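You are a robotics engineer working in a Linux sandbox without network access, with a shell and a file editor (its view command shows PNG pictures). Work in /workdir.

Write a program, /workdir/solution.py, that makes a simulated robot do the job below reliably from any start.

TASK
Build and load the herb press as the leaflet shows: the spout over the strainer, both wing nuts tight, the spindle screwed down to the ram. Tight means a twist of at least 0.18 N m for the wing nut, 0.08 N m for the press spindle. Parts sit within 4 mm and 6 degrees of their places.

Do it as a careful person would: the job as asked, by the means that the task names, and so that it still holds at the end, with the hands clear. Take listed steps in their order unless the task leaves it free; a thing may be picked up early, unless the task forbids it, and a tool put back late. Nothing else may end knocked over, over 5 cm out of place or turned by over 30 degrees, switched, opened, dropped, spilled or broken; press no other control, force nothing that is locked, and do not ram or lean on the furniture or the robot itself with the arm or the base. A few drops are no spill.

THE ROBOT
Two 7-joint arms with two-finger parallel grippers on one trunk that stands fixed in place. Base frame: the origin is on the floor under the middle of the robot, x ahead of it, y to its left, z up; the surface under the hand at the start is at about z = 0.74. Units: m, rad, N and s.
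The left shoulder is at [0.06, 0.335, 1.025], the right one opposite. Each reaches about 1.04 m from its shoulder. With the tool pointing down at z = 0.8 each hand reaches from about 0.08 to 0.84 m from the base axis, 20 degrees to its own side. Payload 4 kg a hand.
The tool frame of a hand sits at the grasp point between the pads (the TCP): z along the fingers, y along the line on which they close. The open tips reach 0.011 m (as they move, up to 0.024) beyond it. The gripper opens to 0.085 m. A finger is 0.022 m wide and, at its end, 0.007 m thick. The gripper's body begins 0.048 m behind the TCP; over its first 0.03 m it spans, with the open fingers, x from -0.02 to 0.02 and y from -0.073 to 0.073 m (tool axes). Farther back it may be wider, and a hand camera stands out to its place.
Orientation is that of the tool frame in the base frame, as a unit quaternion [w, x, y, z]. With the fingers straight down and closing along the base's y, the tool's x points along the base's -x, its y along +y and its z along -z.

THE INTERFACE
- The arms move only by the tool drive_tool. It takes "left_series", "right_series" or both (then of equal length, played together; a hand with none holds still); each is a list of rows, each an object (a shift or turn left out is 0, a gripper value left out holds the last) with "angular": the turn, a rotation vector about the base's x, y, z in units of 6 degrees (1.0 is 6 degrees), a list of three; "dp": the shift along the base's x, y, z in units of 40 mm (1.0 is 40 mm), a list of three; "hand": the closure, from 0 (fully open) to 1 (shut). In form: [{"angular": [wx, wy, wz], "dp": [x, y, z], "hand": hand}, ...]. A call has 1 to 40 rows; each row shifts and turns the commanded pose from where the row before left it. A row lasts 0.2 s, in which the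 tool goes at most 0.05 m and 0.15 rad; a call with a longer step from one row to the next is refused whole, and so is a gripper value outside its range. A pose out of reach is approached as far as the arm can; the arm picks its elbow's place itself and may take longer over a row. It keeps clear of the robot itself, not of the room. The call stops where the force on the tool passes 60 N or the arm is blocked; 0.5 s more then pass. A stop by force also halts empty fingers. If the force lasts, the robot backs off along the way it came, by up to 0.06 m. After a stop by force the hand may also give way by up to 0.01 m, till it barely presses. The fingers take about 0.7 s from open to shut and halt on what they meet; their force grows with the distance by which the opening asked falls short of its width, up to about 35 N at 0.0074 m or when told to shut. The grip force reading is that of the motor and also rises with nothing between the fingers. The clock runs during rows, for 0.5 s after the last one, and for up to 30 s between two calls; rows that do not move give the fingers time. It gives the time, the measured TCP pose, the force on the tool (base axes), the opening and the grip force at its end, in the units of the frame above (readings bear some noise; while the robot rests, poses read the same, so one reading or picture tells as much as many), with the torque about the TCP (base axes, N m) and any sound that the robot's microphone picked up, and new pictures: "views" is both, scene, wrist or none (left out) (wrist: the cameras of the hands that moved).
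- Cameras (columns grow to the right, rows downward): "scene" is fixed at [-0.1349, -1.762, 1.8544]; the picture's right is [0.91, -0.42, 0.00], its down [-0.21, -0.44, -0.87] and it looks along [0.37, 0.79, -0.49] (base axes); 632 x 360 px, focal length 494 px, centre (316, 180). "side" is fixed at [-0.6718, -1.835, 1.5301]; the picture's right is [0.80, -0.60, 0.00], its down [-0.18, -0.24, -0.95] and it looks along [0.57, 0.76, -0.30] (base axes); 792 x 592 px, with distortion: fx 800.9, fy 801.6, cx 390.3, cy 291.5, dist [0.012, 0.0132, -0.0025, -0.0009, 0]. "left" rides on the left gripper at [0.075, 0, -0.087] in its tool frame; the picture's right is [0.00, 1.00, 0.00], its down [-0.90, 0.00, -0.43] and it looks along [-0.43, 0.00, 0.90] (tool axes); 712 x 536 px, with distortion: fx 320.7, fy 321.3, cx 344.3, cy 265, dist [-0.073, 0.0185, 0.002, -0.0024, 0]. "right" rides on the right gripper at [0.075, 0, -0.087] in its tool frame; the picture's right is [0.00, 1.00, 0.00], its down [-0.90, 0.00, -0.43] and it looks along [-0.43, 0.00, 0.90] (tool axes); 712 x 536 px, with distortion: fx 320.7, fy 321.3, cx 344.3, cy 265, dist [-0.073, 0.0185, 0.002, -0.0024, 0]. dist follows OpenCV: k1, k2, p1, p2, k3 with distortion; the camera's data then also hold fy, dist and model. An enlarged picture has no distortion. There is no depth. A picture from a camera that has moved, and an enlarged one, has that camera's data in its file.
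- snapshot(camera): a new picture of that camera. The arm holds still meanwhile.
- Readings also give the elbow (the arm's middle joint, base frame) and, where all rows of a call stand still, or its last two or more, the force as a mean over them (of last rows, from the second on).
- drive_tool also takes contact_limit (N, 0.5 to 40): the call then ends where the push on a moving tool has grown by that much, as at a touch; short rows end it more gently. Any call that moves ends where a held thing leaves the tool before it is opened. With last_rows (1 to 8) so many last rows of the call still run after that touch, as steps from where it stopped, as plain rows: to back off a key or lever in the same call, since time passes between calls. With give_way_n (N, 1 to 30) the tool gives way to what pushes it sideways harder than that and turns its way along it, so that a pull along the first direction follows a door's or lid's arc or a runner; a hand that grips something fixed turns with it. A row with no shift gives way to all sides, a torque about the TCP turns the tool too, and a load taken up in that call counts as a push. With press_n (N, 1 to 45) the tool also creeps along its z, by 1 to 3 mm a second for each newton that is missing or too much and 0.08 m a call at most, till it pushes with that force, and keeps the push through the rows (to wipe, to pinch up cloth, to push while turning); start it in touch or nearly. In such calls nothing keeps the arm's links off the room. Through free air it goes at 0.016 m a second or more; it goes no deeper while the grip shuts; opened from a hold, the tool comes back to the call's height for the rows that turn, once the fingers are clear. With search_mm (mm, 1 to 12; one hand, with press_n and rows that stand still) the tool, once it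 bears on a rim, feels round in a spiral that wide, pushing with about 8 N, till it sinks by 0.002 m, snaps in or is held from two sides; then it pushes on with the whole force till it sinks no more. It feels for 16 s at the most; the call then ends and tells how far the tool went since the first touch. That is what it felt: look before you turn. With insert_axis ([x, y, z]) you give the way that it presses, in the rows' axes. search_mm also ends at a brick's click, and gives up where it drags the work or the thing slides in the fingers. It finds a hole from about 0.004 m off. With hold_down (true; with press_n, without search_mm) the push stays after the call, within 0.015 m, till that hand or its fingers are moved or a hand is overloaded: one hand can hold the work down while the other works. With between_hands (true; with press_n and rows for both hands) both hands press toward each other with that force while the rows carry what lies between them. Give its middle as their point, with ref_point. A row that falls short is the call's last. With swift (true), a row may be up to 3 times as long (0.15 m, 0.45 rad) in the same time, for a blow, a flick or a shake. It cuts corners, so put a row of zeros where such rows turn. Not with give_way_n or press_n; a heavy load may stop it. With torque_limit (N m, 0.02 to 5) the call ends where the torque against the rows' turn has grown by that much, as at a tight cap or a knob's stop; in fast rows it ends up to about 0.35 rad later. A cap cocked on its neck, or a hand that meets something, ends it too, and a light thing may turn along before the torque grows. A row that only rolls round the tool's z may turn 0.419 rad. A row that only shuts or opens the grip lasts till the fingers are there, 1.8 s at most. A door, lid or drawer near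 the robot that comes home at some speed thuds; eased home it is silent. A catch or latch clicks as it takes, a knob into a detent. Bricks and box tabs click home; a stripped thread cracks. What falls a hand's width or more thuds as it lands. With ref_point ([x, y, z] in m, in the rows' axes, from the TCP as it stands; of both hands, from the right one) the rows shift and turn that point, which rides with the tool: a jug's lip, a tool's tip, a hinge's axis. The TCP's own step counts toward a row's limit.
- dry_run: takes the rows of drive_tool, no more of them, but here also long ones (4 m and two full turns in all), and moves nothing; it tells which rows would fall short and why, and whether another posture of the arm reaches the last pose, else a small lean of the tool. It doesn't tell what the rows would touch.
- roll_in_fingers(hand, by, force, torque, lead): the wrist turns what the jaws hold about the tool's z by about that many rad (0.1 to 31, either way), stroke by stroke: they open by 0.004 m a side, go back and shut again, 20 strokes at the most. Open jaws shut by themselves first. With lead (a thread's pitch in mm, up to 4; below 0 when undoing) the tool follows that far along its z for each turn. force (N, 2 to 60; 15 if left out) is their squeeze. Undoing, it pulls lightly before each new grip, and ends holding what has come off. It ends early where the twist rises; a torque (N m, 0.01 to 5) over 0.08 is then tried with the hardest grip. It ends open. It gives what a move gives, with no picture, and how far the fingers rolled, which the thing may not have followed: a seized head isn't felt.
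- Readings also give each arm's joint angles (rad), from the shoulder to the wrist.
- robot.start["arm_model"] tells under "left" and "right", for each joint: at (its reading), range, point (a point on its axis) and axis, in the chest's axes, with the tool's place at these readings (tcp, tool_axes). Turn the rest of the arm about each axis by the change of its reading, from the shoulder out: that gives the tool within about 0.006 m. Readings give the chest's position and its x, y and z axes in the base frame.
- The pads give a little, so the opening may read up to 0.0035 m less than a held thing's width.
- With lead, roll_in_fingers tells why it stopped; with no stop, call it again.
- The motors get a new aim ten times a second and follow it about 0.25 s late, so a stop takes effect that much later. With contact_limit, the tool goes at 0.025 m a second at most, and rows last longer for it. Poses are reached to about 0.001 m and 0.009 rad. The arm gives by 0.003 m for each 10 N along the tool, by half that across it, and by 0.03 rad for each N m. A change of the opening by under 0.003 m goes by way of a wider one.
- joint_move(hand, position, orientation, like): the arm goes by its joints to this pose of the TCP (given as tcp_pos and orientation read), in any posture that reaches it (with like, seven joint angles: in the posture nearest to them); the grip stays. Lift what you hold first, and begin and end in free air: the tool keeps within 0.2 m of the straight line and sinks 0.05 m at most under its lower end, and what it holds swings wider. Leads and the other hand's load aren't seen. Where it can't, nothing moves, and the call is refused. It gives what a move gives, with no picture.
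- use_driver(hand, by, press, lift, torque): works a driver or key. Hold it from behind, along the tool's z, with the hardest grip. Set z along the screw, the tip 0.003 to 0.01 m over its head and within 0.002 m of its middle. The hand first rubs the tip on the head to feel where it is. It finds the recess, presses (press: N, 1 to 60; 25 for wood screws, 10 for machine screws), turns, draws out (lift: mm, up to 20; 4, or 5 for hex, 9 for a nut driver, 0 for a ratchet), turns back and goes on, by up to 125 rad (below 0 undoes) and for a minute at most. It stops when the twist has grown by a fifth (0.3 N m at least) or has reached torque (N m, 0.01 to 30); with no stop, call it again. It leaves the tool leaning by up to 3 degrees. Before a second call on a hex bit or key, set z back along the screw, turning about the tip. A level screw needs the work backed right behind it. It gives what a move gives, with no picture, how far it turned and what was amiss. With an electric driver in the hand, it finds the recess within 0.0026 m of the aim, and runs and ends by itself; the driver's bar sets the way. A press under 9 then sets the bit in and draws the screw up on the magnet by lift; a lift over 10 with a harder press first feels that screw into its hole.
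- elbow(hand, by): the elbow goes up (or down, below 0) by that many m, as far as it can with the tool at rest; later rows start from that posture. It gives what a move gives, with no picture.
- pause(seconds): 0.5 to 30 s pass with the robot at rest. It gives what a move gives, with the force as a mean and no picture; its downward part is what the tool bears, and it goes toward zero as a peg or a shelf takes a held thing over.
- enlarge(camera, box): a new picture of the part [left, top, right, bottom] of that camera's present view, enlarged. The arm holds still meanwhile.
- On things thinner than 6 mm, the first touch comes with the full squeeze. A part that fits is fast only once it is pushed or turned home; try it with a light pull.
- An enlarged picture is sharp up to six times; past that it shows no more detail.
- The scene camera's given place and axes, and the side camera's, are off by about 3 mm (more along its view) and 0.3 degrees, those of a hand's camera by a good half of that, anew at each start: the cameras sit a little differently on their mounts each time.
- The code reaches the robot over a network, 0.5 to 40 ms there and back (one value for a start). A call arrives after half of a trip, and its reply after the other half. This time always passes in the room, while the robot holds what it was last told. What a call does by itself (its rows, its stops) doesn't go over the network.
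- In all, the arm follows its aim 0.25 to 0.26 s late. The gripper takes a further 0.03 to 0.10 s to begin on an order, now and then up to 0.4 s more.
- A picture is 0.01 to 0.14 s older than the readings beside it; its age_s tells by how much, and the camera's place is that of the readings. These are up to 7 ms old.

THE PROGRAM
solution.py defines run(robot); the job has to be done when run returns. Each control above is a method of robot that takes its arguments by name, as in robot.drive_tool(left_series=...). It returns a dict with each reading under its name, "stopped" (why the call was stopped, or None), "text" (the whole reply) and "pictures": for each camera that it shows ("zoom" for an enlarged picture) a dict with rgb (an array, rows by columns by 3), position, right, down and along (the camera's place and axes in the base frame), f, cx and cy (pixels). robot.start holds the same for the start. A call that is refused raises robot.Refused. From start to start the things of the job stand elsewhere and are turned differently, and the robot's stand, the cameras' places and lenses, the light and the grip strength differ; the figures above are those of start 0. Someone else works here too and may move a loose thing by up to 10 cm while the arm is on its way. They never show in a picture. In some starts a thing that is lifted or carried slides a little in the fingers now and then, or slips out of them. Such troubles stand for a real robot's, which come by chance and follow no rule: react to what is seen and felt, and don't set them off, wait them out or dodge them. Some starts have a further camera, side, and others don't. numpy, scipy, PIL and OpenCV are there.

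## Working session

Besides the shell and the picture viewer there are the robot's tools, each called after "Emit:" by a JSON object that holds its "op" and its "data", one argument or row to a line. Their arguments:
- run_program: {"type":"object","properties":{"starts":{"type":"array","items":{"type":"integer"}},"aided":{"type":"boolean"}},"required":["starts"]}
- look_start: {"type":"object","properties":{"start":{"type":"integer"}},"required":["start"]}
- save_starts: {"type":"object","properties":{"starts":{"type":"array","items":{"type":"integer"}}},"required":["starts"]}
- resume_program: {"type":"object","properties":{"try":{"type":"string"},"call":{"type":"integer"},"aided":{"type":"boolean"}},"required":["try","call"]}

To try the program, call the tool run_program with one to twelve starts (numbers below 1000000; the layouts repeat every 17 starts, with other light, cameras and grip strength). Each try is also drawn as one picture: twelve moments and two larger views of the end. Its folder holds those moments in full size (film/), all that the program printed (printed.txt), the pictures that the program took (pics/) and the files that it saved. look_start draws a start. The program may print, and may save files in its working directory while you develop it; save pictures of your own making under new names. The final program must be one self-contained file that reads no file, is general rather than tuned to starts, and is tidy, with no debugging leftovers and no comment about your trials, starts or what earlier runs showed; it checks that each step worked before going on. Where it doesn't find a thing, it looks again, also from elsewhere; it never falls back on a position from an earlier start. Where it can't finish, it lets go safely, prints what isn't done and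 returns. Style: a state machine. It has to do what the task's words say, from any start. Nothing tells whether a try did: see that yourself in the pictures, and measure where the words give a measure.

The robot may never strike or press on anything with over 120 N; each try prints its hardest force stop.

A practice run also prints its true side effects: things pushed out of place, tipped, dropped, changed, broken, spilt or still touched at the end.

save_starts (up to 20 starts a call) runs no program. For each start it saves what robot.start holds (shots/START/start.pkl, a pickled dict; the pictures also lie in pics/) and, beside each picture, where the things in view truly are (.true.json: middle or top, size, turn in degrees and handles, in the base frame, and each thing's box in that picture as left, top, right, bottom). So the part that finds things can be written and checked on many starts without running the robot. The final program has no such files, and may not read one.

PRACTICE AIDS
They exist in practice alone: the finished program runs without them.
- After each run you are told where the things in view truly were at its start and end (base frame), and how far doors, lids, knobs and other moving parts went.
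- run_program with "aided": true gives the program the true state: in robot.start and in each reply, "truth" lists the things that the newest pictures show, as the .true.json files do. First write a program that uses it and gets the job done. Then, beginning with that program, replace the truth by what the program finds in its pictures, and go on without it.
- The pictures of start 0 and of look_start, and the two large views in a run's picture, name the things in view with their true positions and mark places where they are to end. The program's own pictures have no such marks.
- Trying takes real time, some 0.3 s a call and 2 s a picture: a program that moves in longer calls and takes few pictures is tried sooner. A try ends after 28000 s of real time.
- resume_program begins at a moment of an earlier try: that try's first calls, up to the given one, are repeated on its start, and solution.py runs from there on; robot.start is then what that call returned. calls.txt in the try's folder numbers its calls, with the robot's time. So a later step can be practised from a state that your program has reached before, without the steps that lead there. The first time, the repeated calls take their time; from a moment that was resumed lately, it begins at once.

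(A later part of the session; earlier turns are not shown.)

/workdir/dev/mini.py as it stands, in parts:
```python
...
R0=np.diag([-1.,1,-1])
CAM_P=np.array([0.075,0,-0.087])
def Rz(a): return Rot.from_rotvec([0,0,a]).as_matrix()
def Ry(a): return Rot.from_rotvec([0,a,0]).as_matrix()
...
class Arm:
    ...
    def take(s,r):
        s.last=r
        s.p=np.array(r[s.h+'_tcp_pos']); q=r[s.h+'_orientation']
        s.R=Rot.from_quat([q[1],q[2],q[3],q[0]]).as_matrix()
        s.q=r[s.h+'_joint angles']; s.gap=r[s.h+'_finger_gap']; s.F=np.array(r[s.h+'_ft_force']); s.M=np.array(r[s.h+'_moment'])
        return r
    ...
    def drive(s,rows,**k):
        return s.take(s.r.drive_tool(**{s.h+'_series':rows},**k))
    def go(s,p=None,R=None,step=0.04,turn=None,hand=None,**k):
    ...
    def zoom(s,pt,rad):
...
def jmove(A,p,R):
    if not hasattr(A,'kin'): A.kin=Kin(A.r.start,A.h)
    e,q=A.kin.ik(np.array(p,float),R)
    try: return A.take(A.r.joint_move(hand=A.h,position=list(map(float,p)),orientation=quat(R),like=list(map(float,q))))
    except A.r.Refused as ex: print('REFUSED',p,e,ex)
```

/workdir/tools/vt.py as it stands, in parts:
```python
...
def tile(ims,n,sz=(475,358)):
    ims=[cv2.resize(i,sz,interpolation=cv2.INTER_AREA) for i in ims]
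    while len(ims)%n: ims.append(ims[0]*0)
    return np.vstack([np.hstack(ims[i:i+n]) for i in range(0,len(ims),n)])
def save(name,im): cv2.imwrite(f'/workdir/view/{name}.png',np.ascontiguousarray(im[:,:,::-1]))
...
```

View /workdir/view/a.png

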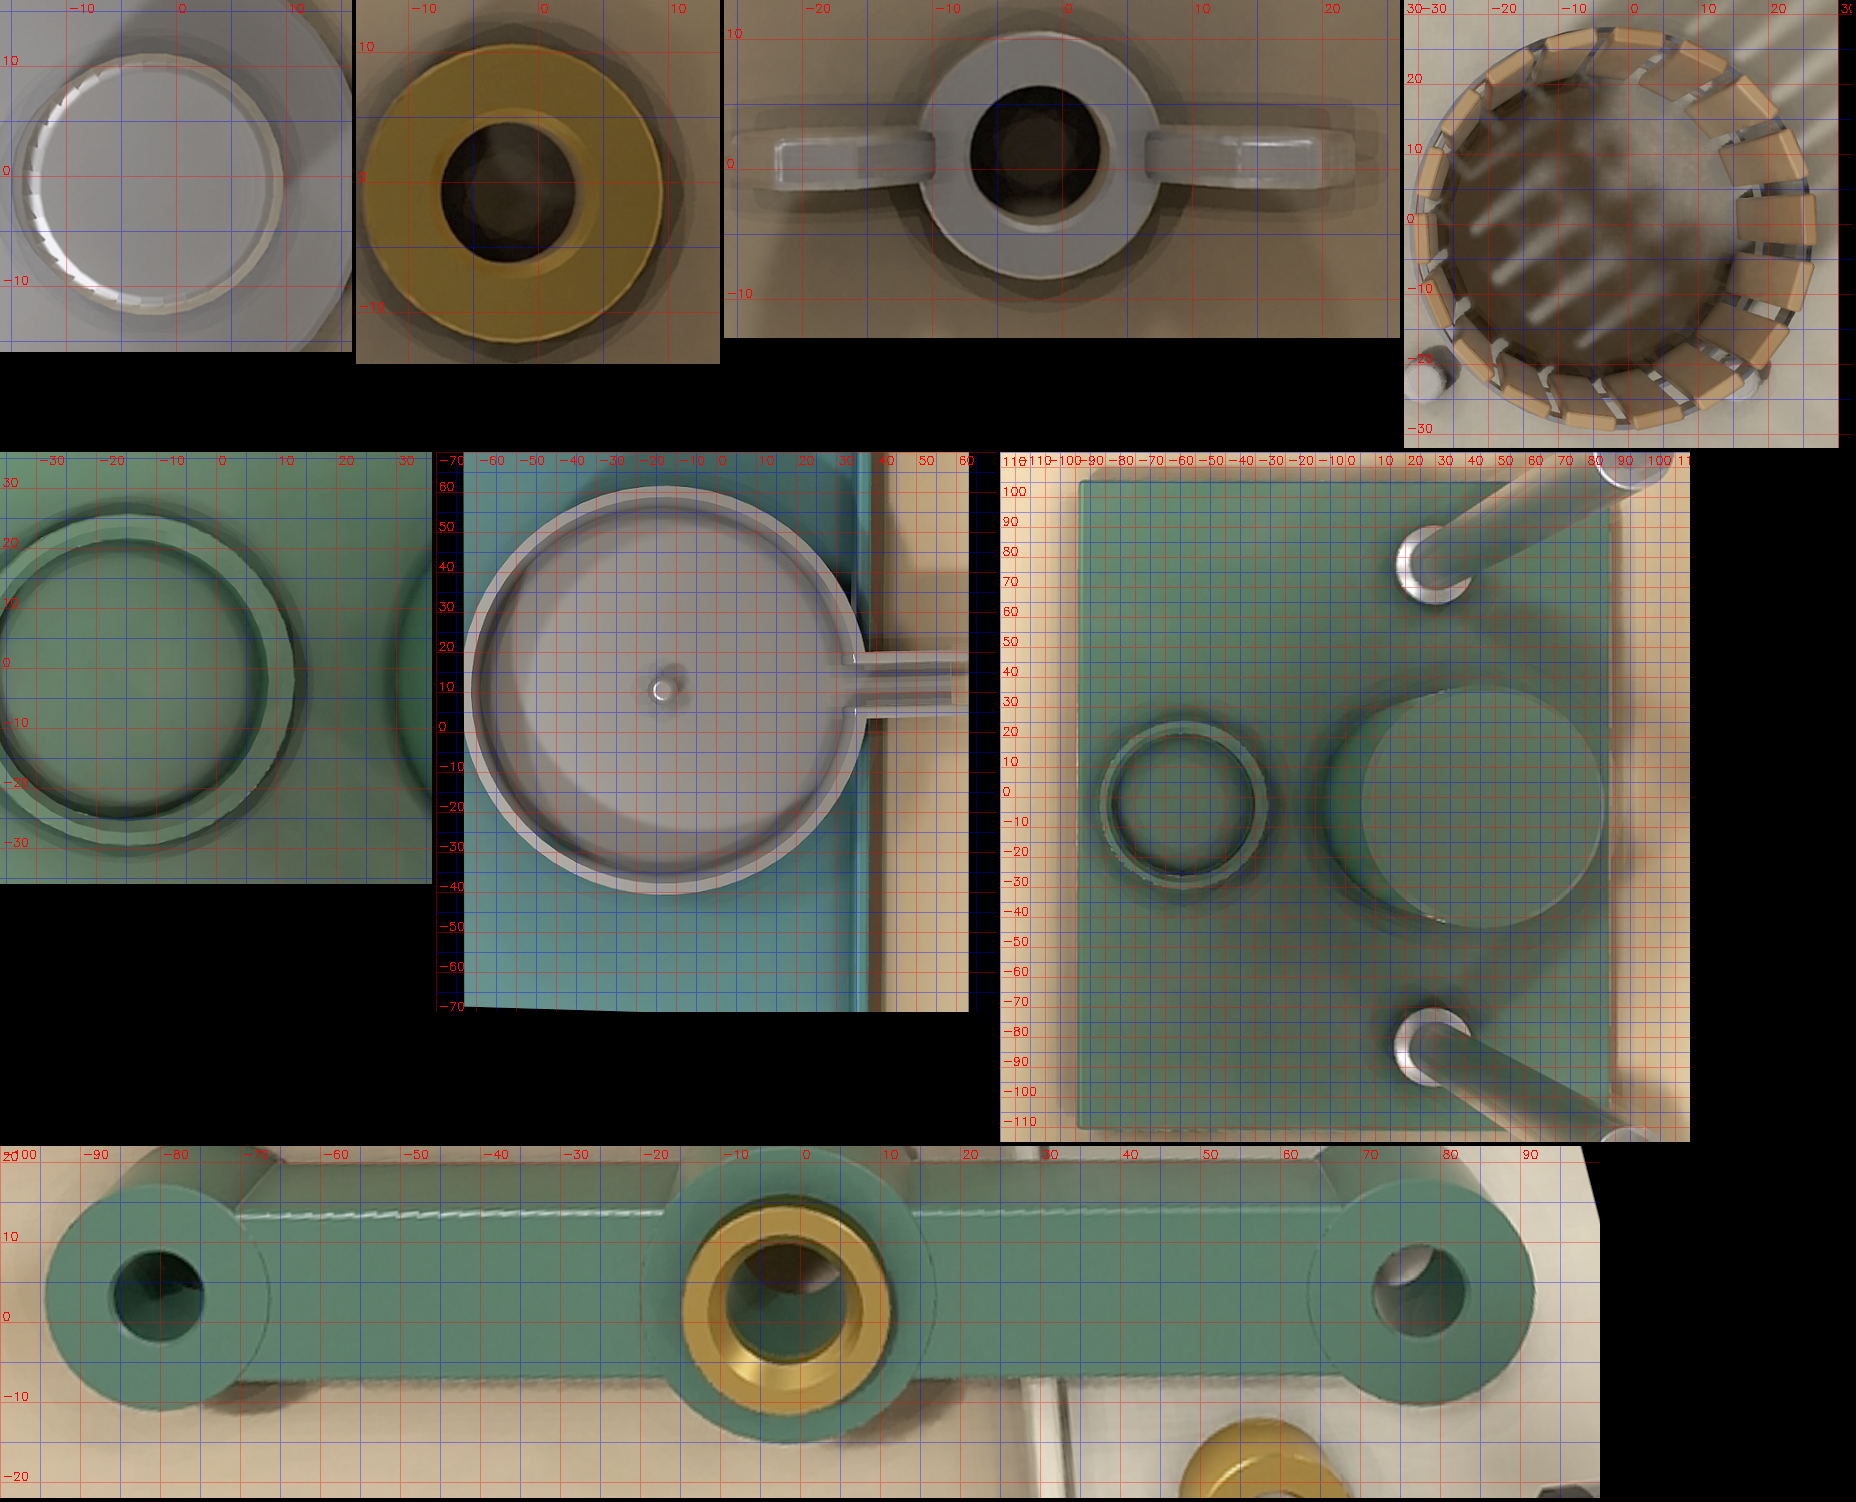

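```bash
cd /workdir; cat > dev/t3.py <<'E'
def run(robot):
    T={}
    for t in robot.start['truth']:
        T.setdefault(t['name'],[]).append(t)
    out=[]
    L,Rr=Arm(robot,'left'),Arm(robot,'right')
    jmove(Rr,[0.4,-0.4,1.1],R0)
    for h in (0.1,0.25,0.4,0.55,0.7,0.85,0.95,1.0,0.7,0.4,0):
        L.drive([{'hand':h}]); print('hand',h,L.gap,L.last['left_gripper_force'],L.last['time_s'])
    L.go([0.36,0.62,1.0]); L.go([0.36,0.62,0.78])
    for i in range(3): print('settle',L.p,L.last['left_orientation']); L.take(robot.pause(seconds=0.5))
    for d in (0.0003,0.0003,0.0003,-0.0003,-0.0003,-0.0003,0.001,-0.001):
        L.drive([{'dp':[d/0.04,0,0]},{},{}]); print('small',d,L.p,L.last['left_orientation'])
    for h in (0,0.4,0.75,1):
        L.drive([{'hand':h}])
        r=L.drive([{'dp':[0,0,-0.05]}]*25,contact_limit=3)
        print('touch',h,L.gap,L.p,L.F,r['stopped'],r['time_s'])
        L.take(robot.pause(seconds=0.5)); print('   ',L.p,L.F)
        L.go([0.36,0.62,0.775]); print('   ',L.p,L.F)
    print(r['text'])
    L.drive([{'hand':0}])
    L.go([0.36,0.62,1.05])
    f=np.array(T['press frame'][0]['centre']); f[2]=0.78
    def shoot(A,name,pt,rad,tilt,dist,yaw=0):
        R=Rz(math.radians(yaw))@Ry(-math.radians(tilt))@R0
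        a=math.asin(0.43); al=R@np.array([-math.sin(a),0,math.cos(a)])
        p=np.array(pt)-al*dist-R@CAM_P
        if not jmove(A,p,R): return
        A.take(robot.pause(seconds=0.5))
        z=A.zoom(pt,rad)
        out.append((A.h,z,A.p.copy(),A.R.copy()))
        z=A.zoom(np.array(pt)+[0.03,0.08*(1 if len(out)%4==1 else -1),0.13],0.03)
        out.append((A.h,z,A.p.copy(),A.R.copy()))
        print(name,tilt,(p-A.p).round(4),A.q)
    for A in (L,Rr):
        s=1 if A is L else -1
        for yaw,tilt,dist in ((0,0,0.36),(0,-20,0.33),(90,0,0.36),(-90,0,0.36),(180,-20,0.33),(0,20,0.45)):
            shoot(A,'frame',f,0.1,tilt,dist,yaw)
        jmove(A,[0.4,0.4*s,1.1],R0)
    pickle.dump(out,open('views.pkl','wb'))
E
cat dev/mini.py dev/t3.py > solution.py
```

```text
(no output)
```

Emit:
{"op": "run_program", "data": {
  "starts": [14],
  "aided": true
}}

```text
start 14: the program ran to its end; ended at 191 s after 87 calls; force stops 0; side effects: none; picture: runs/006_start14/film.png
truly, at the start (base frame, m): press frame middle [0.555, 0.088, 0.833], turned -90.0 degrees; oil cup middle [0.355, 0.088, 0.755], turned 4.0 degrees; brass strainer middle [0.378, 0.239, 0.749], turned -114.0 degrees; drip pan middle [0.591, 0.439, 0.757], turned 91.0 degrees; drain disc middle [0.421, 0.444, 0.75], turned 64.0 degrees; herb bag middle [0.741, 0.281, 0.752], turned 2.0 degrees; stave basket middle [0.414, -0.193, 0.772], turned 13.0 degrees; press ram middle [0.361, -0.065, 0.761], turned -108.0 degrees; press beam middle [0.472, -0.366, 0.759], turned 86.0 degrees; brass collar middle [0.349, 0.15, 0.744], turned -19.0 degrees; brass collar middle [0.518, -0.303, 0.749], turned 134.0 degrees; wing nut middle [0.397, 0.018, 0.75], turned 45.0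 degrees; wing nut middle [0.405, -0.321, 0.755], turned 165.0 degrees; press spindle middle [0.599, -0.074, 0.779], turned 15.0 degrees; teal parts tray middle [0.485, 0.418, 0.746], turned -90.0 degrees; cream parts tray middle [0.495, -0.215, 0.76], turned -90.0 degrees
truly, at the end (base frame, m): press frame middle [0.555, 0.088, 0.833], turned -90.0 degrees; oil cup middle [0.355, 0.088, 0.755], turned 4.0 degrees; brass strainer middle [0.378, 0.239, 0.749], turned -114.0 degrees; drip pan middle [0.591, 0.439, 0.757], turned 91.0 degrees; drain disc middle [0.421, 0.444, 0.75], turned 64.0 degrees; herb bag middle [0.741, 0.281, 0.752], turned 2.0 degrees; stave basket middle [0.414, -0.193, 0.772], turned 13.0 degrees; press ram middle [0.361, -0.065, 0.761], turned -108.0 degrees; press beam middle [0.472, -0.366, 0.759], turned 86.0 degrees; brass collar middle [0.349, 0.15, 0.744], turned -19.0 degrees; brass collar middle [0.518, -0.303, 0.749], turned 134.0 degrees; wing nut middle [0.397, 0.018, 0.75], turned 45.0 degrees; wing nut middle [0.405, -0.321, 0.755], turned 165.0 degrees; press spindle middle [0.599, -0.074, 0.779], turned 15.0 degrees; teal parts tray middle [0.485, 0.418, 0.746], turned -90.0 degrees; cream parts tray middle [0.495, -0.215, 0.76], turned -90.0 degrees
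 as much as was asked; the commanded pose now lies on the row's line, as far along as the tool got 59.9
    [0.3594 0.6202 0.764 ] [0.5 0.2 0.8]
    [0.3601 0.6197 0.7755] [0.3 0.3 0.6]
touch 1 0.0001 [0.3599 0.6199 0.7641] [-0.4  0.2  0.7] stopped in row 8 (left hand): the force on the tool changed by as much as was asked; the commanded pose now lies on the row's line, as far along as the tool got 64.8
    [0.36   0.6201 0.7641] [0.3 0.2 0.4]
    [0.3601 0.6198 0.7748] [-0.5  0.7  0.7]
time_s: 64.8
left_tcp_pos: [0.3599, 0.6199, 0.7641]
left_orientation: [0.0, -0.001, 1.0, 0.0]
left_ft_force: [-0.4, 0.2, 0.7]
left_moment: [0.03, 0.04, -0.01]
left_finger_gap: 0.0001
left_gripper_force: 23.6
left_joint angles: [-1.494, 1.229, -1.326, 1.93, 1.321, 1.232, 2.789]
left_elbow: [0.08, 0.7226, 1.1723]
right_tcp_pos: [0.4001, -0.4005, 1.0998]
right_orientation: [0.001, -0.001, 1.0, 0.001]
right_ft_force: [0.4, -1.0, 0.1]
right_moment: [-0.03, 0.0, 0.01]
right_finger_gap: 0.0851
right_gripper_force: 0.0
right_joint angles: [-0.75, 0.117, -0.614, 1.585, 0.066, 1.459, -3.005]
right_elbow: [0.0865, -0.3654, 1.4402]
left joints allow a turn about the tool's z of: [0.175, -6.283]
chest position: [0.0001, 0.0, 1.0247]
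chest axes: [[1.0, 0.0, 0.0], [0.0, 1.0, 0.0], [0.0, 0.0, 1.0]]
stopped in row 8 (left hand): the force on the tool changed by as much as was asked; the commanded pose now lies on the row's line, as far along as the tool got
frame 0 [0.0003 0.0004 0.0002] [0.201, 0.492, -0.531, 1.374, 0.248, 1.346, 2.409]
frame -20 [-0.0001  0.0003  0.0004] [0.262, 0.986, -0.489, 0.538, 0.223, 1.965, 2.588]
frame 0 [-0.0001 -0.0005  0.0004] [0.384, 0.764, -0.487, 0.885, 0.332, 1.557, 0.817]
frame 0 [-0.0002 -0.0002  0.0003] [0.049, 0.576, -0.483, 1.227, 0.262, 1.396, -2.082]
frame -20 [ 0.0004 -0.0004 -0.0001] [0.222, 0.442, -0.508, 1.566, 0.522, 0.96, -0.918]
frame 20 [ 0.0004 -0.0003  0.0001] [0.321, 0.026, -0.648, 1.925, 0.356, 1.019, 2.014]
frame 0 [ 0.     -0.0004  0.0003] [0.529, 0.798, -0.674, 0.887, 0.461, 1.58, 2.103]
REFUSED [0.56427808 0.088      1.00109383] 0.23670850341680458 it found no way there; nothing moved
frame 0 [-0.0002  0.0001  0.0001] [0.351, 0.826, -0.691, 0.834, 0.49, 1.604, -2.414]
REFUSED [0.555     0.1678    1.0180184] 0.22924708118944287 it found no way there; nothing moved
frame -20 [ 0.      0.0003 -0.0003] [0.527, 0.744, -0.654, 1.107, 0.757, 1.274, -1.187]
frame 20 [-0.0002  0.0003  0.0003] [0.737, 0.447, -0.686, 1.477, 0.649, 1.293, 1.595]
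```

```bash
cd /workdir; d=$(ls -d runs/* | tail -1); head -60 $d/printed.txt | grep -v -e chest -e right_
```

```text
hand 0.1 0.0764 0.1 17.6
hand 0.25 0.0644 0.1 18.5
hand 0.4 0.0512 0.0 19.4
hand 0.55 0.0383 0.1 20.3
hand 0.7 0.0248 0.0 21.2
hand 0.85 0.0122 0.1 22.1
hand 0.95 0.0048 0.0 23.0
hand 1.0 0.0 23.3 23.9
hand 0.7 0.0263 0.1 25.0
hand 0.4 0.0509 0.0 26.1
hand 0 0.0848 0.0 27.2
settle [0.3584 0.6201 0.7807] [0.0, -0.001, 1.0, 0.0]
settle [0.3585 0.6198 0.7805] [0.0, -0.001, 1.0, 0.0]
settle [0.3585 0.6199 0.7806] [0.0, -0.001, 1.0, 0.0]
small 0.0003 [0.3576 0.6197 0.7806] [0.0, -0.001, 1.0, 0.0]
small 0.0003 [0.3578 0.6198 0.7817] [0.0, -0.001, 1.0, 0.0]
small 0.0003 [0.3587 0.6196 0.7805] [0.0, -0.001, 1.0, 0.0]
small -0.0003 [0.3576 0.6195 0.7808] [0.0, -0.001, 1.0, 0.0]
small -0.0003 [0.3577 0.6194 0.7807] [0.0, -0.001, 1.0, 0.0]
small -0.0003 [0.3577 0.6194 0.7807] [0.0, -0.001, 1.0, 0.0]
small 0.001 [0.3586 0.6197 0.7806] [0.0, -0.001, 1.0, 0.0]
small -0.001 [0.3576 0.62   0.7806] [0.0, -0.001, 1.0, 0.0]
touch 0 0.0852 [0.3569 0.62   0.7509] [-0.4  0.3  0.8] stopped in row 17 (left hand): the force on the tool changed by as much as was asked; the commanded pose now lies on the row's line, as far along as the tool got 49.6
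    [0.357  0.6201 0.7509] [0.1 0.2 0.4]
    [0.3597 0.6192 0.7739] [ 0.6  0.2 -0.9]
touch 0.4 0.0508 [0.3601 0.6194 0.7608] [ 0.2 -0.1  0.6] stopped in row 8 (left hand): the force on the tool changed by as much as was asked; the commanded pose now lies on the row's line, as far along as the tool got 55.4
    [0.3601 0.6195 0.7608] [-0.6 -0.3  0.1]
    [0.3599 0.6201 0.775 ] [-0.1  0.7 -0.2]
touch 0.75 0.0206 [0.3593 0.6201 0.764 ] [ 0.3 -0.2 -0.3] stopped in row 7 (left hand): the force on the tool changed by as much as was asked; the commanded pose now lies on the row's line, as far along as the tool got 59.9
    [0.3594 0.6202 0.764 ] [0.5 0.2 0.8]
    [0.3601 0.6197 0.7755] [0.3 0.3 0.6]
touch 1 0.0001 [0.3599 0.6199 0.7641] [-0.4  0.2  0.7] stopped in row 8 (left hand): the force on the tool changed by as much as was asked; the commanded pose now lies on the row's line, as far along as the tool got 64.8
    [0.36   0.6201 0.7641] [0.3 0.2 0.4]
    [0.3601 0.6198 0.7748] [-0.5  0.7  0.7]
time_s: 64.8
left_tcp_pos: [0.3599, 0.6199, 0.7641]
left_orientation: [0.0, -0.001, 1.0, 0.0]
left_ft_force: [-0.4, 0.2, 0.7]
left_moment: [0.03, 0.04, -0.01]
left_finger_gap: 0.0001
left_gripper_force: 23.6
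left_joint angles: [-1.494, 1.229, -1.326, 1.93, 1.321, 1.232, 2.789]
left_elbow: [0.08, 0.7226, 1.1723]
left joints allow a turn about the tool's z of: [0.175, -6.283]
stopped in row 8 (left hand): the force on the tool changed by as much as was asked; the commanded pose now lies on the row's line, as far along as the tool got
frame 0 [0.0003 0.0004 0.0002] [0.201, 0.492, -0.531, 1.374, 0.248, 1.346, 2.409]
frame -20 [-0.0001  0.0003  0.0004] [0.262, 0.986, -0.489, 0.538, 0.223, 1.965, 2.588]
frame 0 [-0.0001 -0.0005  0.0004] [0.384, 0.764, -0.487, 0.885, 0.332, 1.557, 0.817]
frame 0 [-0.0002 -0.0002  0.0003] [0.049, 0.576, -0.483, 1.227, 0.262, 1.396, -2.082]
frame -20 [ 0.0004 -0.0004 -0.0001] [0.222, 0.442, -0.508, 1.566, 0.522, 0.96, -0.918]
```

```bash
cd /workdir; cp runs/006_start14/views.pkl dev/calib14.pkl; cat >> dev/mini.py <<'E'
def tip(g): return math.sqrt(0.05715**2-(g/2-0.0058)**2)-0.0328
def H(g): return min(1,max(0,1-g/0.085))
def down(y): return Rz(math.radians(y))@R0
def exact(A,p,R=None):
    R=A.R if R is None else R
    for i in range(3):
        A.go(p,R)
        if np.linalg.norm((A.p-p)[:2])<0.0005: break
def short(A):
    r=A.last; extra=[l for l in r['text'].split('\n') if not l.startswith(('left','right','chest','time_s'))]
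    return f"t={r['time_s']} p={A.p} gap={A.gap} gf={r[A.h+'_gripper_force']} F={A.F} M={A.M} {extra}"
def pick(A,xy,ztip,w,yaw,extra=0.012,squeeze=0.02):
    jmove(A,[xy[0],xy[1],0.98],down(yaw))
    z=ztip+tip(w)
    A.go([xy[0],xy[1],z+0.03],down(yaw),hand=H(w+extra))
    exact(A,np.array([xy[0],xy[1],z]),down(yaw))
    A.drive([{'hand':H(w-squeeze)}]); print(' grip',short(A))
    d=A.p-np.array([xy[0],xy[1],0])
    A.go([xy[0],xy[1],z+0.03]); A.go([xy[0],xy[1],1.0]); A.take(A.r.pause(seconds=1)); print(' lifted',short(A))
    return d[2]
def place(A,xy,z,w,yaw,hover=0.012,rel=True,force=6):
    jmove(A,[xy[0],xy[1],max(1.0,z+0.05)],down(yaw))
    A.go([xy[0],xy[1],z+hover],down(yaw))
    exact(A,np.array([xy[0],xy[1],z+hover]),down(yaw))
    A.r.snapshot(camera=A.h)
    A.drive([{'dp':[0,0,-0.05]}]*int((hover+0.006)/0.002),contact_limit=force)
    print(' down, above expected',round(A.p[2]-z,4),(A.p[:2]-xy).round(4),short(A))
    if rel: release(A,w)
def release(A,w):
    A.drive([{'hand':H(w+0.01)}]); A.go([A.p[0],A.p[1],1.0],views='wrist')
E
cat > dev/t4.py <<'E'
def run(robot):
    T={}
    for t in robot.start['truth']:
        T.setdefault(t['name'],[]).append(t)
    L,Rr=Arm(robot,'left'),Arm(robot,'right')
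    jmove(Rr,[0.4,-0.4,1.1],R0)
    fy=T['press frame'][0]['yaw']; F=Rz(math.radians(fy)); f=np.array(T['press frame'][0]['centre'])
    at=lambda x,y:(f+F@[x,y,0])[:2]
    def job(A,name,i,h,w,yaw,xy,zb,pyaw,**k):
        t=T[name][i]; print(name); z0=t['foot_top_z'][0]
        z=pick(A,t['centre'][:2],z0+h,w,yaw)
        place(A,xy,zb+z-z0,w,pyaw,**k)
    job(L,'oil cup',0,0.012,0.046,90,at(0,-0.054),0.752,fy+90)
    job(L,'brass strainer',0,0.008,0.049,90,at(0,-0.054),0.752+0.023,fy+90)
    t=T['drip pan'][0]; a=math.radians(t['yaw']); u=np.array([math.sin(a),-math.cos(a)]); c=np.array(t['centre'][:2])-0.013*u
    print('pan')
    z=pick(L,c-0.0505*u,0.745+0.013,0.003,t['yaw'],extra=0.02)
    place(L,at(0,0.030+0.0505),0.802-0.005+z-0.745,0.003,fy)
    job(L,'drain disc',0,0.002,0.05,0,at(0,0.03),0.807,fy+135)
    job(L,'herb bag',0,0.004,0.047,0,at(0,0.03),0.818,fy+135)
    jmove(L,[0.4,0.4,1.1],R0)
    job(Rr,'stave basket',0,0.03,0.058,0,at(0,0.03),0.807,fy+135,hover=0.045)
    job(Rr,'press ram',0,0.024,0.023,0,at(0,0.03),0.843,fy+135,hover=0.028)
    job(Rr,'press beam',0,0.010,0.037,T['press beam'][0]['yaw'],at(0,0.03),0.895-0.005,fy+180,hover=0.04)
    job(Rr,'brass collar',0,0.001,0.022,0,at(0.08,0.03),0.911,fy+135,hover=0.025)
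    job(Rr,'brass collar',1,0.001,0.022,0,at(-0.08,0.03),0.911,fy+135,hover=0.025)
    job(Rr,'wing nut',0,0.002,0.018,T['wing nut'][0]['yaw'],at(0.08,0.03),0.926,fy+135,hover=0.012,rel=False)
E
cat dev/mini.py dev/t4.py > solution.py
```

```text
(no output)
```

Emit:
{"op": "run_program", "data": {
  "starts": [11],
  "aided": true
}}

```text
start 11: the program ran to its end; ended at 310 s after 181 calls; force stops 0; side effects: press nut1 is still touched; picture: runs/007_start11/film.png
truly, at the start (base frame, m): press frame middle [0.567, -0.024, 0.833], turned -96.0 degrees; oil cup middle [0.396, 0.086, 0.755], turned 165.0 degrees; brass strainer middle [0.38, 0.165, 0.749], turned 131.0 degrees; drip pan middle [0.546, 0.386, 0.757], turned 19.0 degrees; drain disc middle [0.709, 0.158, 0.745], turned -60.0 degrees; herb bag middle [0.665, 0.371, 0.757], turned 3.0 degrees; stave basket middle [0.722, -0.177, 0.767], turned -7.0 degrees; press ram middle [0.507, -0.314, 0.766], turned 78.0 degrees; press beam middle [0.446, -0.407, 0.765], turned -18.0 degrees; brass collar middle [0.484, -0.174, 0.744], turned -60.0 degrees; brass collar middle [0.414, -0.147, 0.744], turned -39.0 degrees; wing nut middle [0.402, -0.05, 0.75], turned -32.0 degrees; wing nut middle [0.733, -0.338, 0.75], turned 120.0 degrees; press spindle middle [0.612, -0.324, 0.784], turned 77.0 degrees; cream parts tray middle [0.534, -0.324, 0.76], turned -90.0 degrees; teal parts tray middle [0.562, 0.329, 0.746], turned -90.0 degrees
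truly, at the end (base frame, m): press frame middle [0.567, -0.024, 0.833], turned -96.0 degrees; oil cup middle [0.513, -0.019, 0.767], turned 69.0 degrees; brass strainer middle [0.514, -0.019, 0.783], turned 35.0 degrees; drip pan middle [0.557, 0.11, 0.76], turned -58.0 degrees; drain disc middle [0.596, -0.028, 0.809], turned -21.0 degrees; herb bag middle [0.596, -0.027, 0.827], turned 43.0 degrees; stave basket middle [0.595, -0.028, 0.831], turned 31.0 degrees; press ram middle [0.596, -0.027, 0.861], turned 117.0 degrees; press beam middle [0.595, -0.027, 0.903], turned 84.0 degrees; brass collar middle [0.587, -0.106, 0.913], turned -20.0 degrees; brass collar middle [0.604, 0.052, 0.913], turned 1.0 degrees; wing nut middle [0.587, -0.106, 0.936], turned 39.0 degrees; wing nut middle [0.733, -0.338, 0.75], turned 120.0 degrees; press spindle middle [0.612, -0.325, 0.784], turned 77.0 degrees; cream parts tray middle [0.534, -0.324, 0.76], turned -90.0 degrees; press leaflet middle [0.913, -0.24, 0.873], turned -77.0 degrees
t found no way there; nothing moved
 down, above expected -0.003 [-0.0011 -0.0005] t=168.9 p=[ 0.5957 -0.0276  0.8534] gap=0.0597 gf=29.9 F=[-0.2  0.2  1.1] M=[ 0.02  0.05 -0.02] []
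press ram
 grip t=178.1 p=[ 0.5071 -0.3136  0.7936] gap=0.0237 gf=29.7 F=[-1.  -0.6  0.4] M=[ 0.02  0.04 -0.03] []
 lifted t=181.9 p=[ 0.5073 -0.3152  0.9985] gap=0.0237 gf=29.6 F=[-0.1  0.5  0.1] M=[0.   0.02 0.03] []
 down, above expected -0.003 [0.0003 0.0001] t=191.4 p=[ 0.5971 -0.027   0.8886] gap=0.0237 gf=30.0 F=[-1.1 -0.2  4.4] M=[ 0.04  0.05 -0.01] []
press beam
 grip t=204.2 p=[ 0.4454 -0.4078  0.7832] gap=0.0369 gf=30.3 F=[-1.1  0.1  0.9] M=[-0.01 -0.03 -0.02] []
 lifted t=207.9 p=[ 0.4452 -0.4068  1.0003] gap=0.0369 gf=30.0 F=[ 0.2 -0.1 -2.4] M=[ 0.    0.   -0.03] []
 down, above expected 0.0286 [-0.0004 -0.0003] t=227.8 p=[ 0.5964 -0.0274  0.9518] gap=0.0369 gf=30.0 F=[-0.9 -0.5 -1.7] M=[-0.04  0.01 -0.02] ["stopped in row 8 (right hand): the force on the tool changed by as much as was asked; the commanded pose now lies on the row's line, as far along as the tool got"]
brass collar
 grip t=249.3 p=[ 0.4838 -0.1739  0.7651] gap=0.022 gf=30.0 F=[0.4 0.3 0.5] M=[ 0.01  0.   -0.01] []
 lifted t=253.3 p=[ 0.4868 -0.1745  0.9984] gap=0.022 gf=30.1 F=[-0.5 -0.5 -1. ] M=[-0.02  0.01  0.01] []
 down, above expected 0.0137 [-0.0002  0.0001] t=261.6 p=[ 0.5883 -0.1066  0.9498] gap=0.022 gf=29.6 F=[-2.1 -0.7  1.2] M=[0.01 0.06 0.02] ["stopped in row 10 (right hand): the force on the tool changed by as much as was asked; the commanded pose now lies on the row's line, as far along as the tool got"]
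brass collar
 grip t=270.0 p=[ 0.4156 -0.1472  0.7656] gap=0.0228 gf=29.7 F=[0.4 0.1 0.5] M=[ 0.   -0.04 -0.01] []
 lifted t=274.0 p=[ 0.4143 -0.1479  1.0024] gap=0.0228 gf=29.6 F=[ 0.4  0.1 -1.3] M=[-0.02  0.   -0.01] []
 down, above expected -0.0019 [-0.0006  0.0002] t=284.9 p=[0.6046 0.0526 0.9347] gap=0.0228 gf=29.5 F=[-0.6 -0.4  3.8] M=[ 0.05  0.08 -0.02] []
wing nut
 grip t=297.1 p=[ 0.4019 -0.0501  0.7664] gap=0.0184 gf=30.0 F=[ 0.3 -0.5  0.1] M=[ 0.01 -0.03  0.  ] []
 lifted t=301.0 p=[ 0.3995 -0.0498  1.0007] gap=0.0184 gf=30.1 F=[ 0.3 -0.2 -0.2] M=[-0.01  0.02 -0.01] []
 down, above expected -0.0008 [-0.0016  0.0002] t=310.4 p=[ 0.5869 -0.1065  0.9516] gap=0.0184 gf=29.2 F=[-3.5 -0.9  0.6] M=[-0.01  0.02  0.02] ["stopped in row 9 (right hand): the force on the tool changed by as much as was asked; the commanded pose now lies on the row's line, as far along as the tool got"]
```

```bash
cd /workdir; d=$(ls -d runs/* | tail -1); sed 's/; the commanded pose now.*//' $d/printed.txt | cut -c1-220; tail -3 $d/calls.txt
```

```text
oil cup
 grip t=13.0 p=[0.3962 0.0855 0.774 ] gap=0.0458 gf=29.8 F=[-1.4 -0.1  0.2] M=[-0.02 -0.01  0.01] []
 lifted t=16.7 p=[0.3956 0.0862 0.999 ] gap=0.0458 gf=29.9 F=[-0.9  0.2 -0.1] M=[-0.03 -0.03 -0.02] []
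 down, above expected -0.0002 [-0.0004  0.0008] t=26.9 p=[ 0.5129 -0.0176  0.7858] gap=0.0458 gf=29.7 F=[-0.6 -0.5  0.1] M=[ 0.   -0.01  0.04] ["stopped in row 9 (left hand): the force on the tool changed by as much as w
brass strainer
 grip t=38.6 p=[0.3801 0.1655 0.769 ] gap=0.0501 gf=30.1 F=[0.3 0.3 0. ] M=[ 0.01 -0.01  0.01] []
 lifted t=42.5 p=[0.3807 0.1654 0.9994] gap=0.0501 gf=30.0 F=[-1.  -0.4 -0.7] M=[ 0.03  0.02 -0.04] []
 down, above expected -0.0006 [ 0.001 -0.001] t=53.7 p=[ 0.5143 -0.0194  0.8034] gap=0.0501 gf=30.0 F=[-0.1  0.6 -0.4] M=[0.04 0.   0.01] ["stopped in row 9 (left hand): the force on the tool changed by as much as was as
pan
 grip t=65.9 p=[0.5249 0.4456 0.7824] gap=0.0041 gf=27.2 F=[0.2 0.3 0.9] M=[ 0.04 -0.01 -0.02] []
 lifted t=70.0 p=[0.525  0.4449 1.0027] gap=0.0041 gf=27.1 F=[-0.5 -0.4 -2.3] M=[ 0.1   0.03 -0.01] []
REFUSED [np.float64(0.6470590125771459), np.float64(-0.032414541293046106), 1.0] 0.1178496849397796 it found no way there; nothing moved
 down, above expected 0.043 [-0.0447  0.1582] t=78.1 p=[0.6024 0.1258 0.8774] gap=0.0041 gf=27.0 F=[-0.3  0.6 -1.1] M=[ 0.06 -0.08  0.01] []
drain disc
 grip t=90.2 p=[0.7083 0.1584 0.7629] gap=0.0508 gf=29.7 F=[0.  0.5 0.4] M=[ 0.06  0.02 -0.01] []
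 lifted t=94.4 p=[0.711  0.1594 1.0017] gap=0.0508 gf=30.2 F=[ 0.3  0.5 -0.2] M=[-0.02  0.    0.01] []
 down, above expected -0.0029 [ 0.0004 -0.0009] t=104.4 p=[ 0.5972 -0.028   0.827 ] gap=0.0508 gf=30.0 F=[-1.5 -0.3  3.6] M=[-0.04 -0.01  0.  ] []
herb bag
 grip t=117.6 p=[0.6641 0.3708 0.7707] gap=0.0483 gf=30.0 F=[-0.5  0.   0.7] M=[-0.02  0.01  0.03] []
 lifted t=121.6 p=[0.6646 0.3702 1.0009] gap=0.0483 gf=29.9 F=[ 0.  -0.6 -0.3] M=[0.01 0.01 0.02] []
 down, above expected -0.003 [-0.0003 -0.0004] t=130.7 p=[ 0.5965 -0.0275  0.8407] gap=0.0483 gf=29.7 F=[-0.8  1.4  2.6] M=[-0.03  0.05  0.01] []
stave basket
 grip t=156.6 p=[ 0.7215 -0.1783  0.7894] gap=0.0597 gf=30.2 F=[0.3 0.7 0.2] M=[ 0.04  0.04 -0.03] []
 lifted t=160.6 p=[ 0.7212 -0.1773  0.9982] gap=0.0597 gf=29.8 F=[0.3 0.1 0.5] M=[-0.01 -0.02 -0.01] []
REFUSED [np.float64(0.5968356568610481), np.float64(-0.027135853898029604), 1.0] 6.212810910382197e-16 it found no way there; nothing moved
 down, above expected -0.003 [-0.0011 -0.0005] t=168.9 p=[ 0.5957 -0.0276  0.8534] gap=0.0597 gf=29.9 F=[-0.2  0.2  1.1] M=[ 0.02  0.05 -0.02] []
press ram
 grip t=178.1 p=[ 0.5071 -0.3136  0.7936] gap=0.0237 gf=29.7 F=[-1.  -0.6  0.4] M=[ 0.02  0.04 -0.03] []
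 lifted t=181.9 p=[ 0.5073 -0.3152  0.9985] gap=0.0237 gf=29.6 F=[-0.1  0.5  0.1] M=[0.   0.02 0.03] []
 down, above expected -0.003 [0.0003 0.0001] t=191.4 p=[ 0.5971 -0.027   0.8886] gap=0.0237 gf=30.0 F=[-1.1 -0.2  4.4] M=[ 0.04  0.05 -0.01] []
press beam
 grip t=204.2 p=[ 0.4454 -0.4078  0.7832] gap=0.0369 gf=30.3 F=[-1.1  0.1  0.9] M=[-0.01 -0.03 -0.02] []
 lifted t=207.9 p=[ 0.4452 -0.4068  1.0003] gap=0.0369 gf=30.0 F=[ 0.2 -0.1 -2.4] M=[ 0.    0.   -0.03] []
 down, above expected 0.0286 [-0.0004 -0.0003] t=227.8 p=[ 0.5964 -0.0274  0.9518] gap=0.0369 gf=30.0 F=[-0.9 -0.5 -1.7] M=[-0.04  0.01 -0.02] ["stopped in row 8 (right hand): the force on the tool changed by as much as 
brass collar
 grip t=249.3 p=[ 0.4838 -0.1739  0.7651] gap=0.022 gf=30.0 F=[0.4 0.3 0.5] M=[ 0.01  0.   -0.01] []
 lifted t=253.3 p=[ 0.4868 -0.1745  0.9984] gap=0.022 gf=30.1 F=[-0.5 -0.5 -1. ] M=[-0.02  0.01  0.01] []
 down, above expected 0.0137 [-0.0002  0.0001] t=261.6 p=[ 0.5883 -0.1066  0.9498] gap=0.022 gf=29.6 F=[-2.1 -0.7  1.2] M=[0.01 0.06 0.02] ["stopped in row 10 (right hand): the force on the tool changed by as much as was
brass collar
 grip t=270.0 p=[ 0.4156 -0.1472  0.7656] gap=0.0228 gf=29.7 F=[0.4 0.1 0.5] M=[ 0.   -0.04 -0.01] []
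 lifted t=274.0 p=[ 0.4143 -0.1479  1.0024] gap=0.0228 gf=29.6 F=[ 0.4  0.1 -1.3] M=[-0.02  0.   -0.01] []
 down, above expected -0.0019 [-0.0006  0.0002] t=284.9 p=[0.6046 0.0526 0.9347] gap=0.0228 gf=29.5 F=[-0.6 -0.4  3.8] M=[ 0.05  0.08 -0.02] []
wing nut
 grip t=297.1 p=[ 0.4019 -0.0501  0.7664] gap=0.0184 gf=30.0 F=[ 0.3 -0.5  0.1] M=[ 0.01 -0.03  0.  ] []
 lifted t=301.0 p=[ 0.3995 -0.0498  1.0007] gap=0.0184 gf=30.1 F=[ 0.3 -0.2 -0.2] M=[-0.01  0.02 -0.01] []
 down, above expected -0.0008 [-0.0016  0.0002] t=310.4 p=[ 0.5869 -0.1065  0.9516] gap=0.0184 gf=29.2 F=[-3.5 -0.9  0.6] M=[-0.01  0.02  0.02] ["stopped in row 9 (right hand): the force on the tool changed by as much as
177 308.0 s drive_tool
178 308.0 s snapshot
179 310.4 s drive_tool
```

View /workdir/runs/007_start11/film.png

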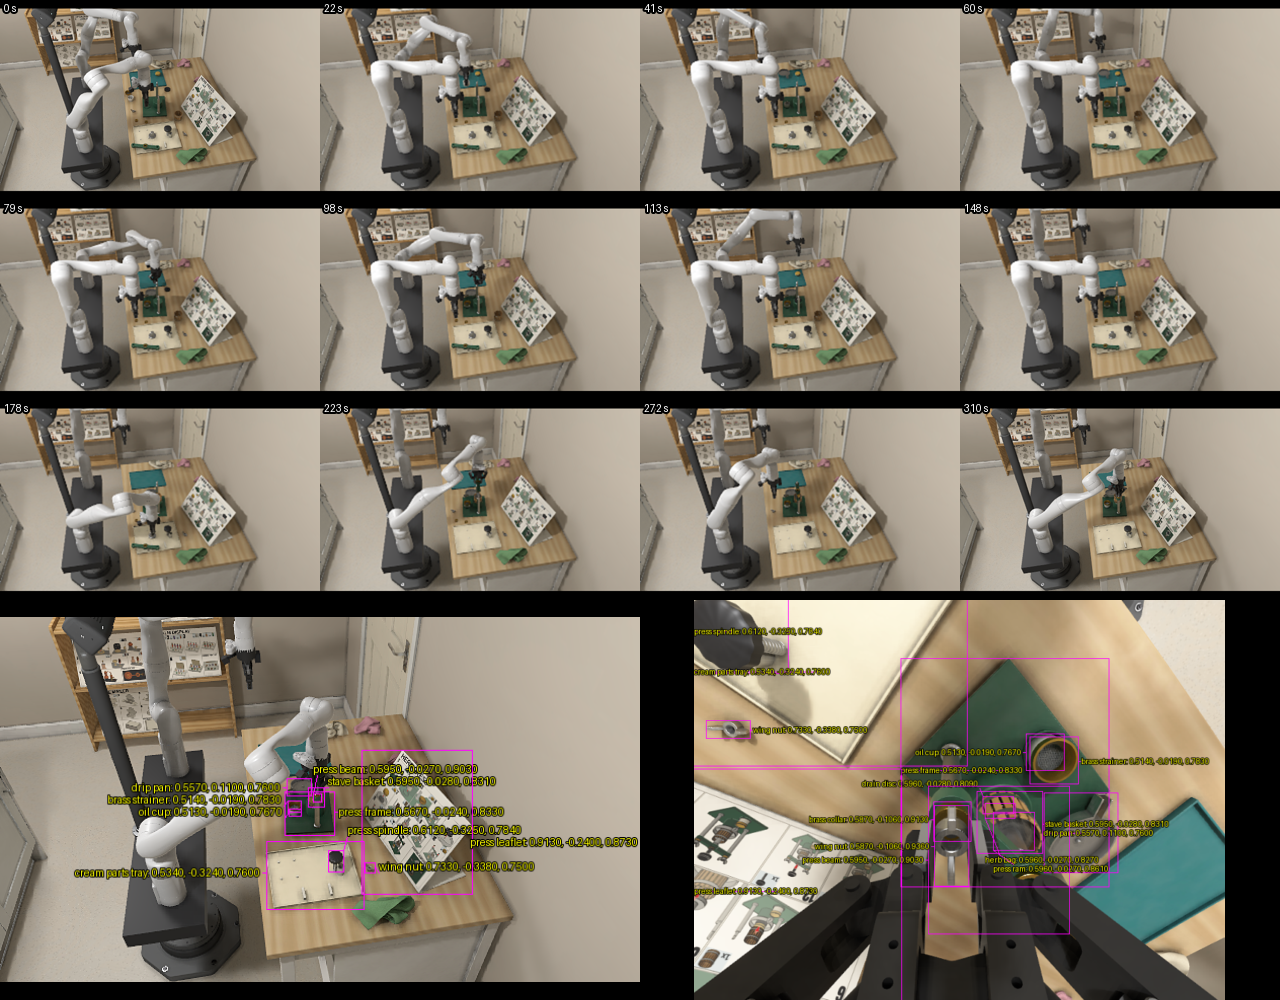

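```bash
cd /workdir; python3 - <<'E'
import glob,sys
sys.path.insert(0,'tools')
from vt import *
fs=sorted(f for f in glob.glob('runs/007_start11/pics/*.png') if '000' not in f)
print(len(fs))
save('a',tile([cv2.imread(f)[:,:,::-1] for f in fs[0::2]],4))
E
```

```text
21
```

View /workdir/view/a.png

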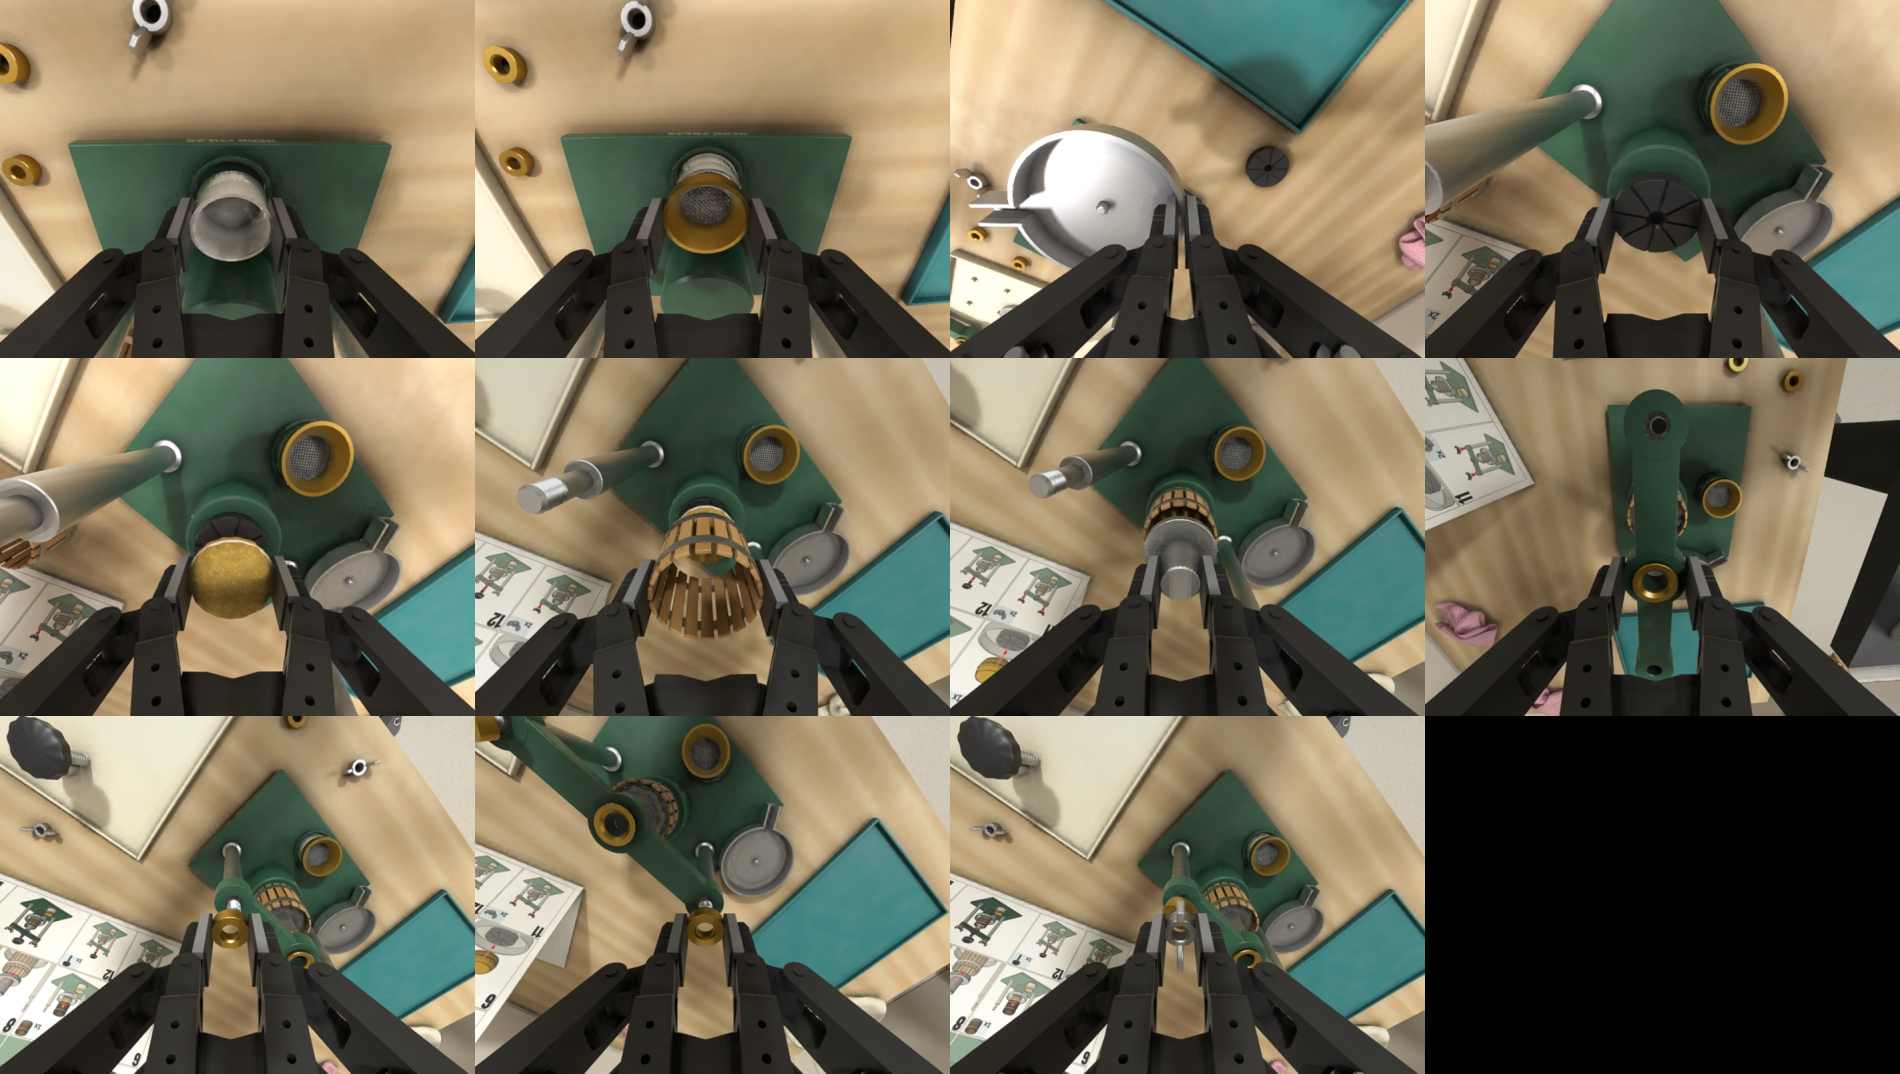

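```bash
cd /workdir; cat > dev/t5.py <<'E'
def run(robot):
    A=Arm(robot,'right')
    print(short(A), A.q)
    A.drive([{},{},{}],press_n=5); print('press',short(A))
    for i in range(3):
        A.take(robot.roll_in_fingers(hand='right',by=12,force=25,torque=0.3,lead=1.5)); print('roll',short(A),A.q[6],round(math.degrees(A.yaw())))
        r=robot.snapshot(camera='right')
        print([ (t['centre'],t['yaw'],t['tilt']) for t in r['truth'] if t['name']=='wing nut'])
E
cat dev/mini.py dev/t5.py > solution.py
```

```text
(no output)
```

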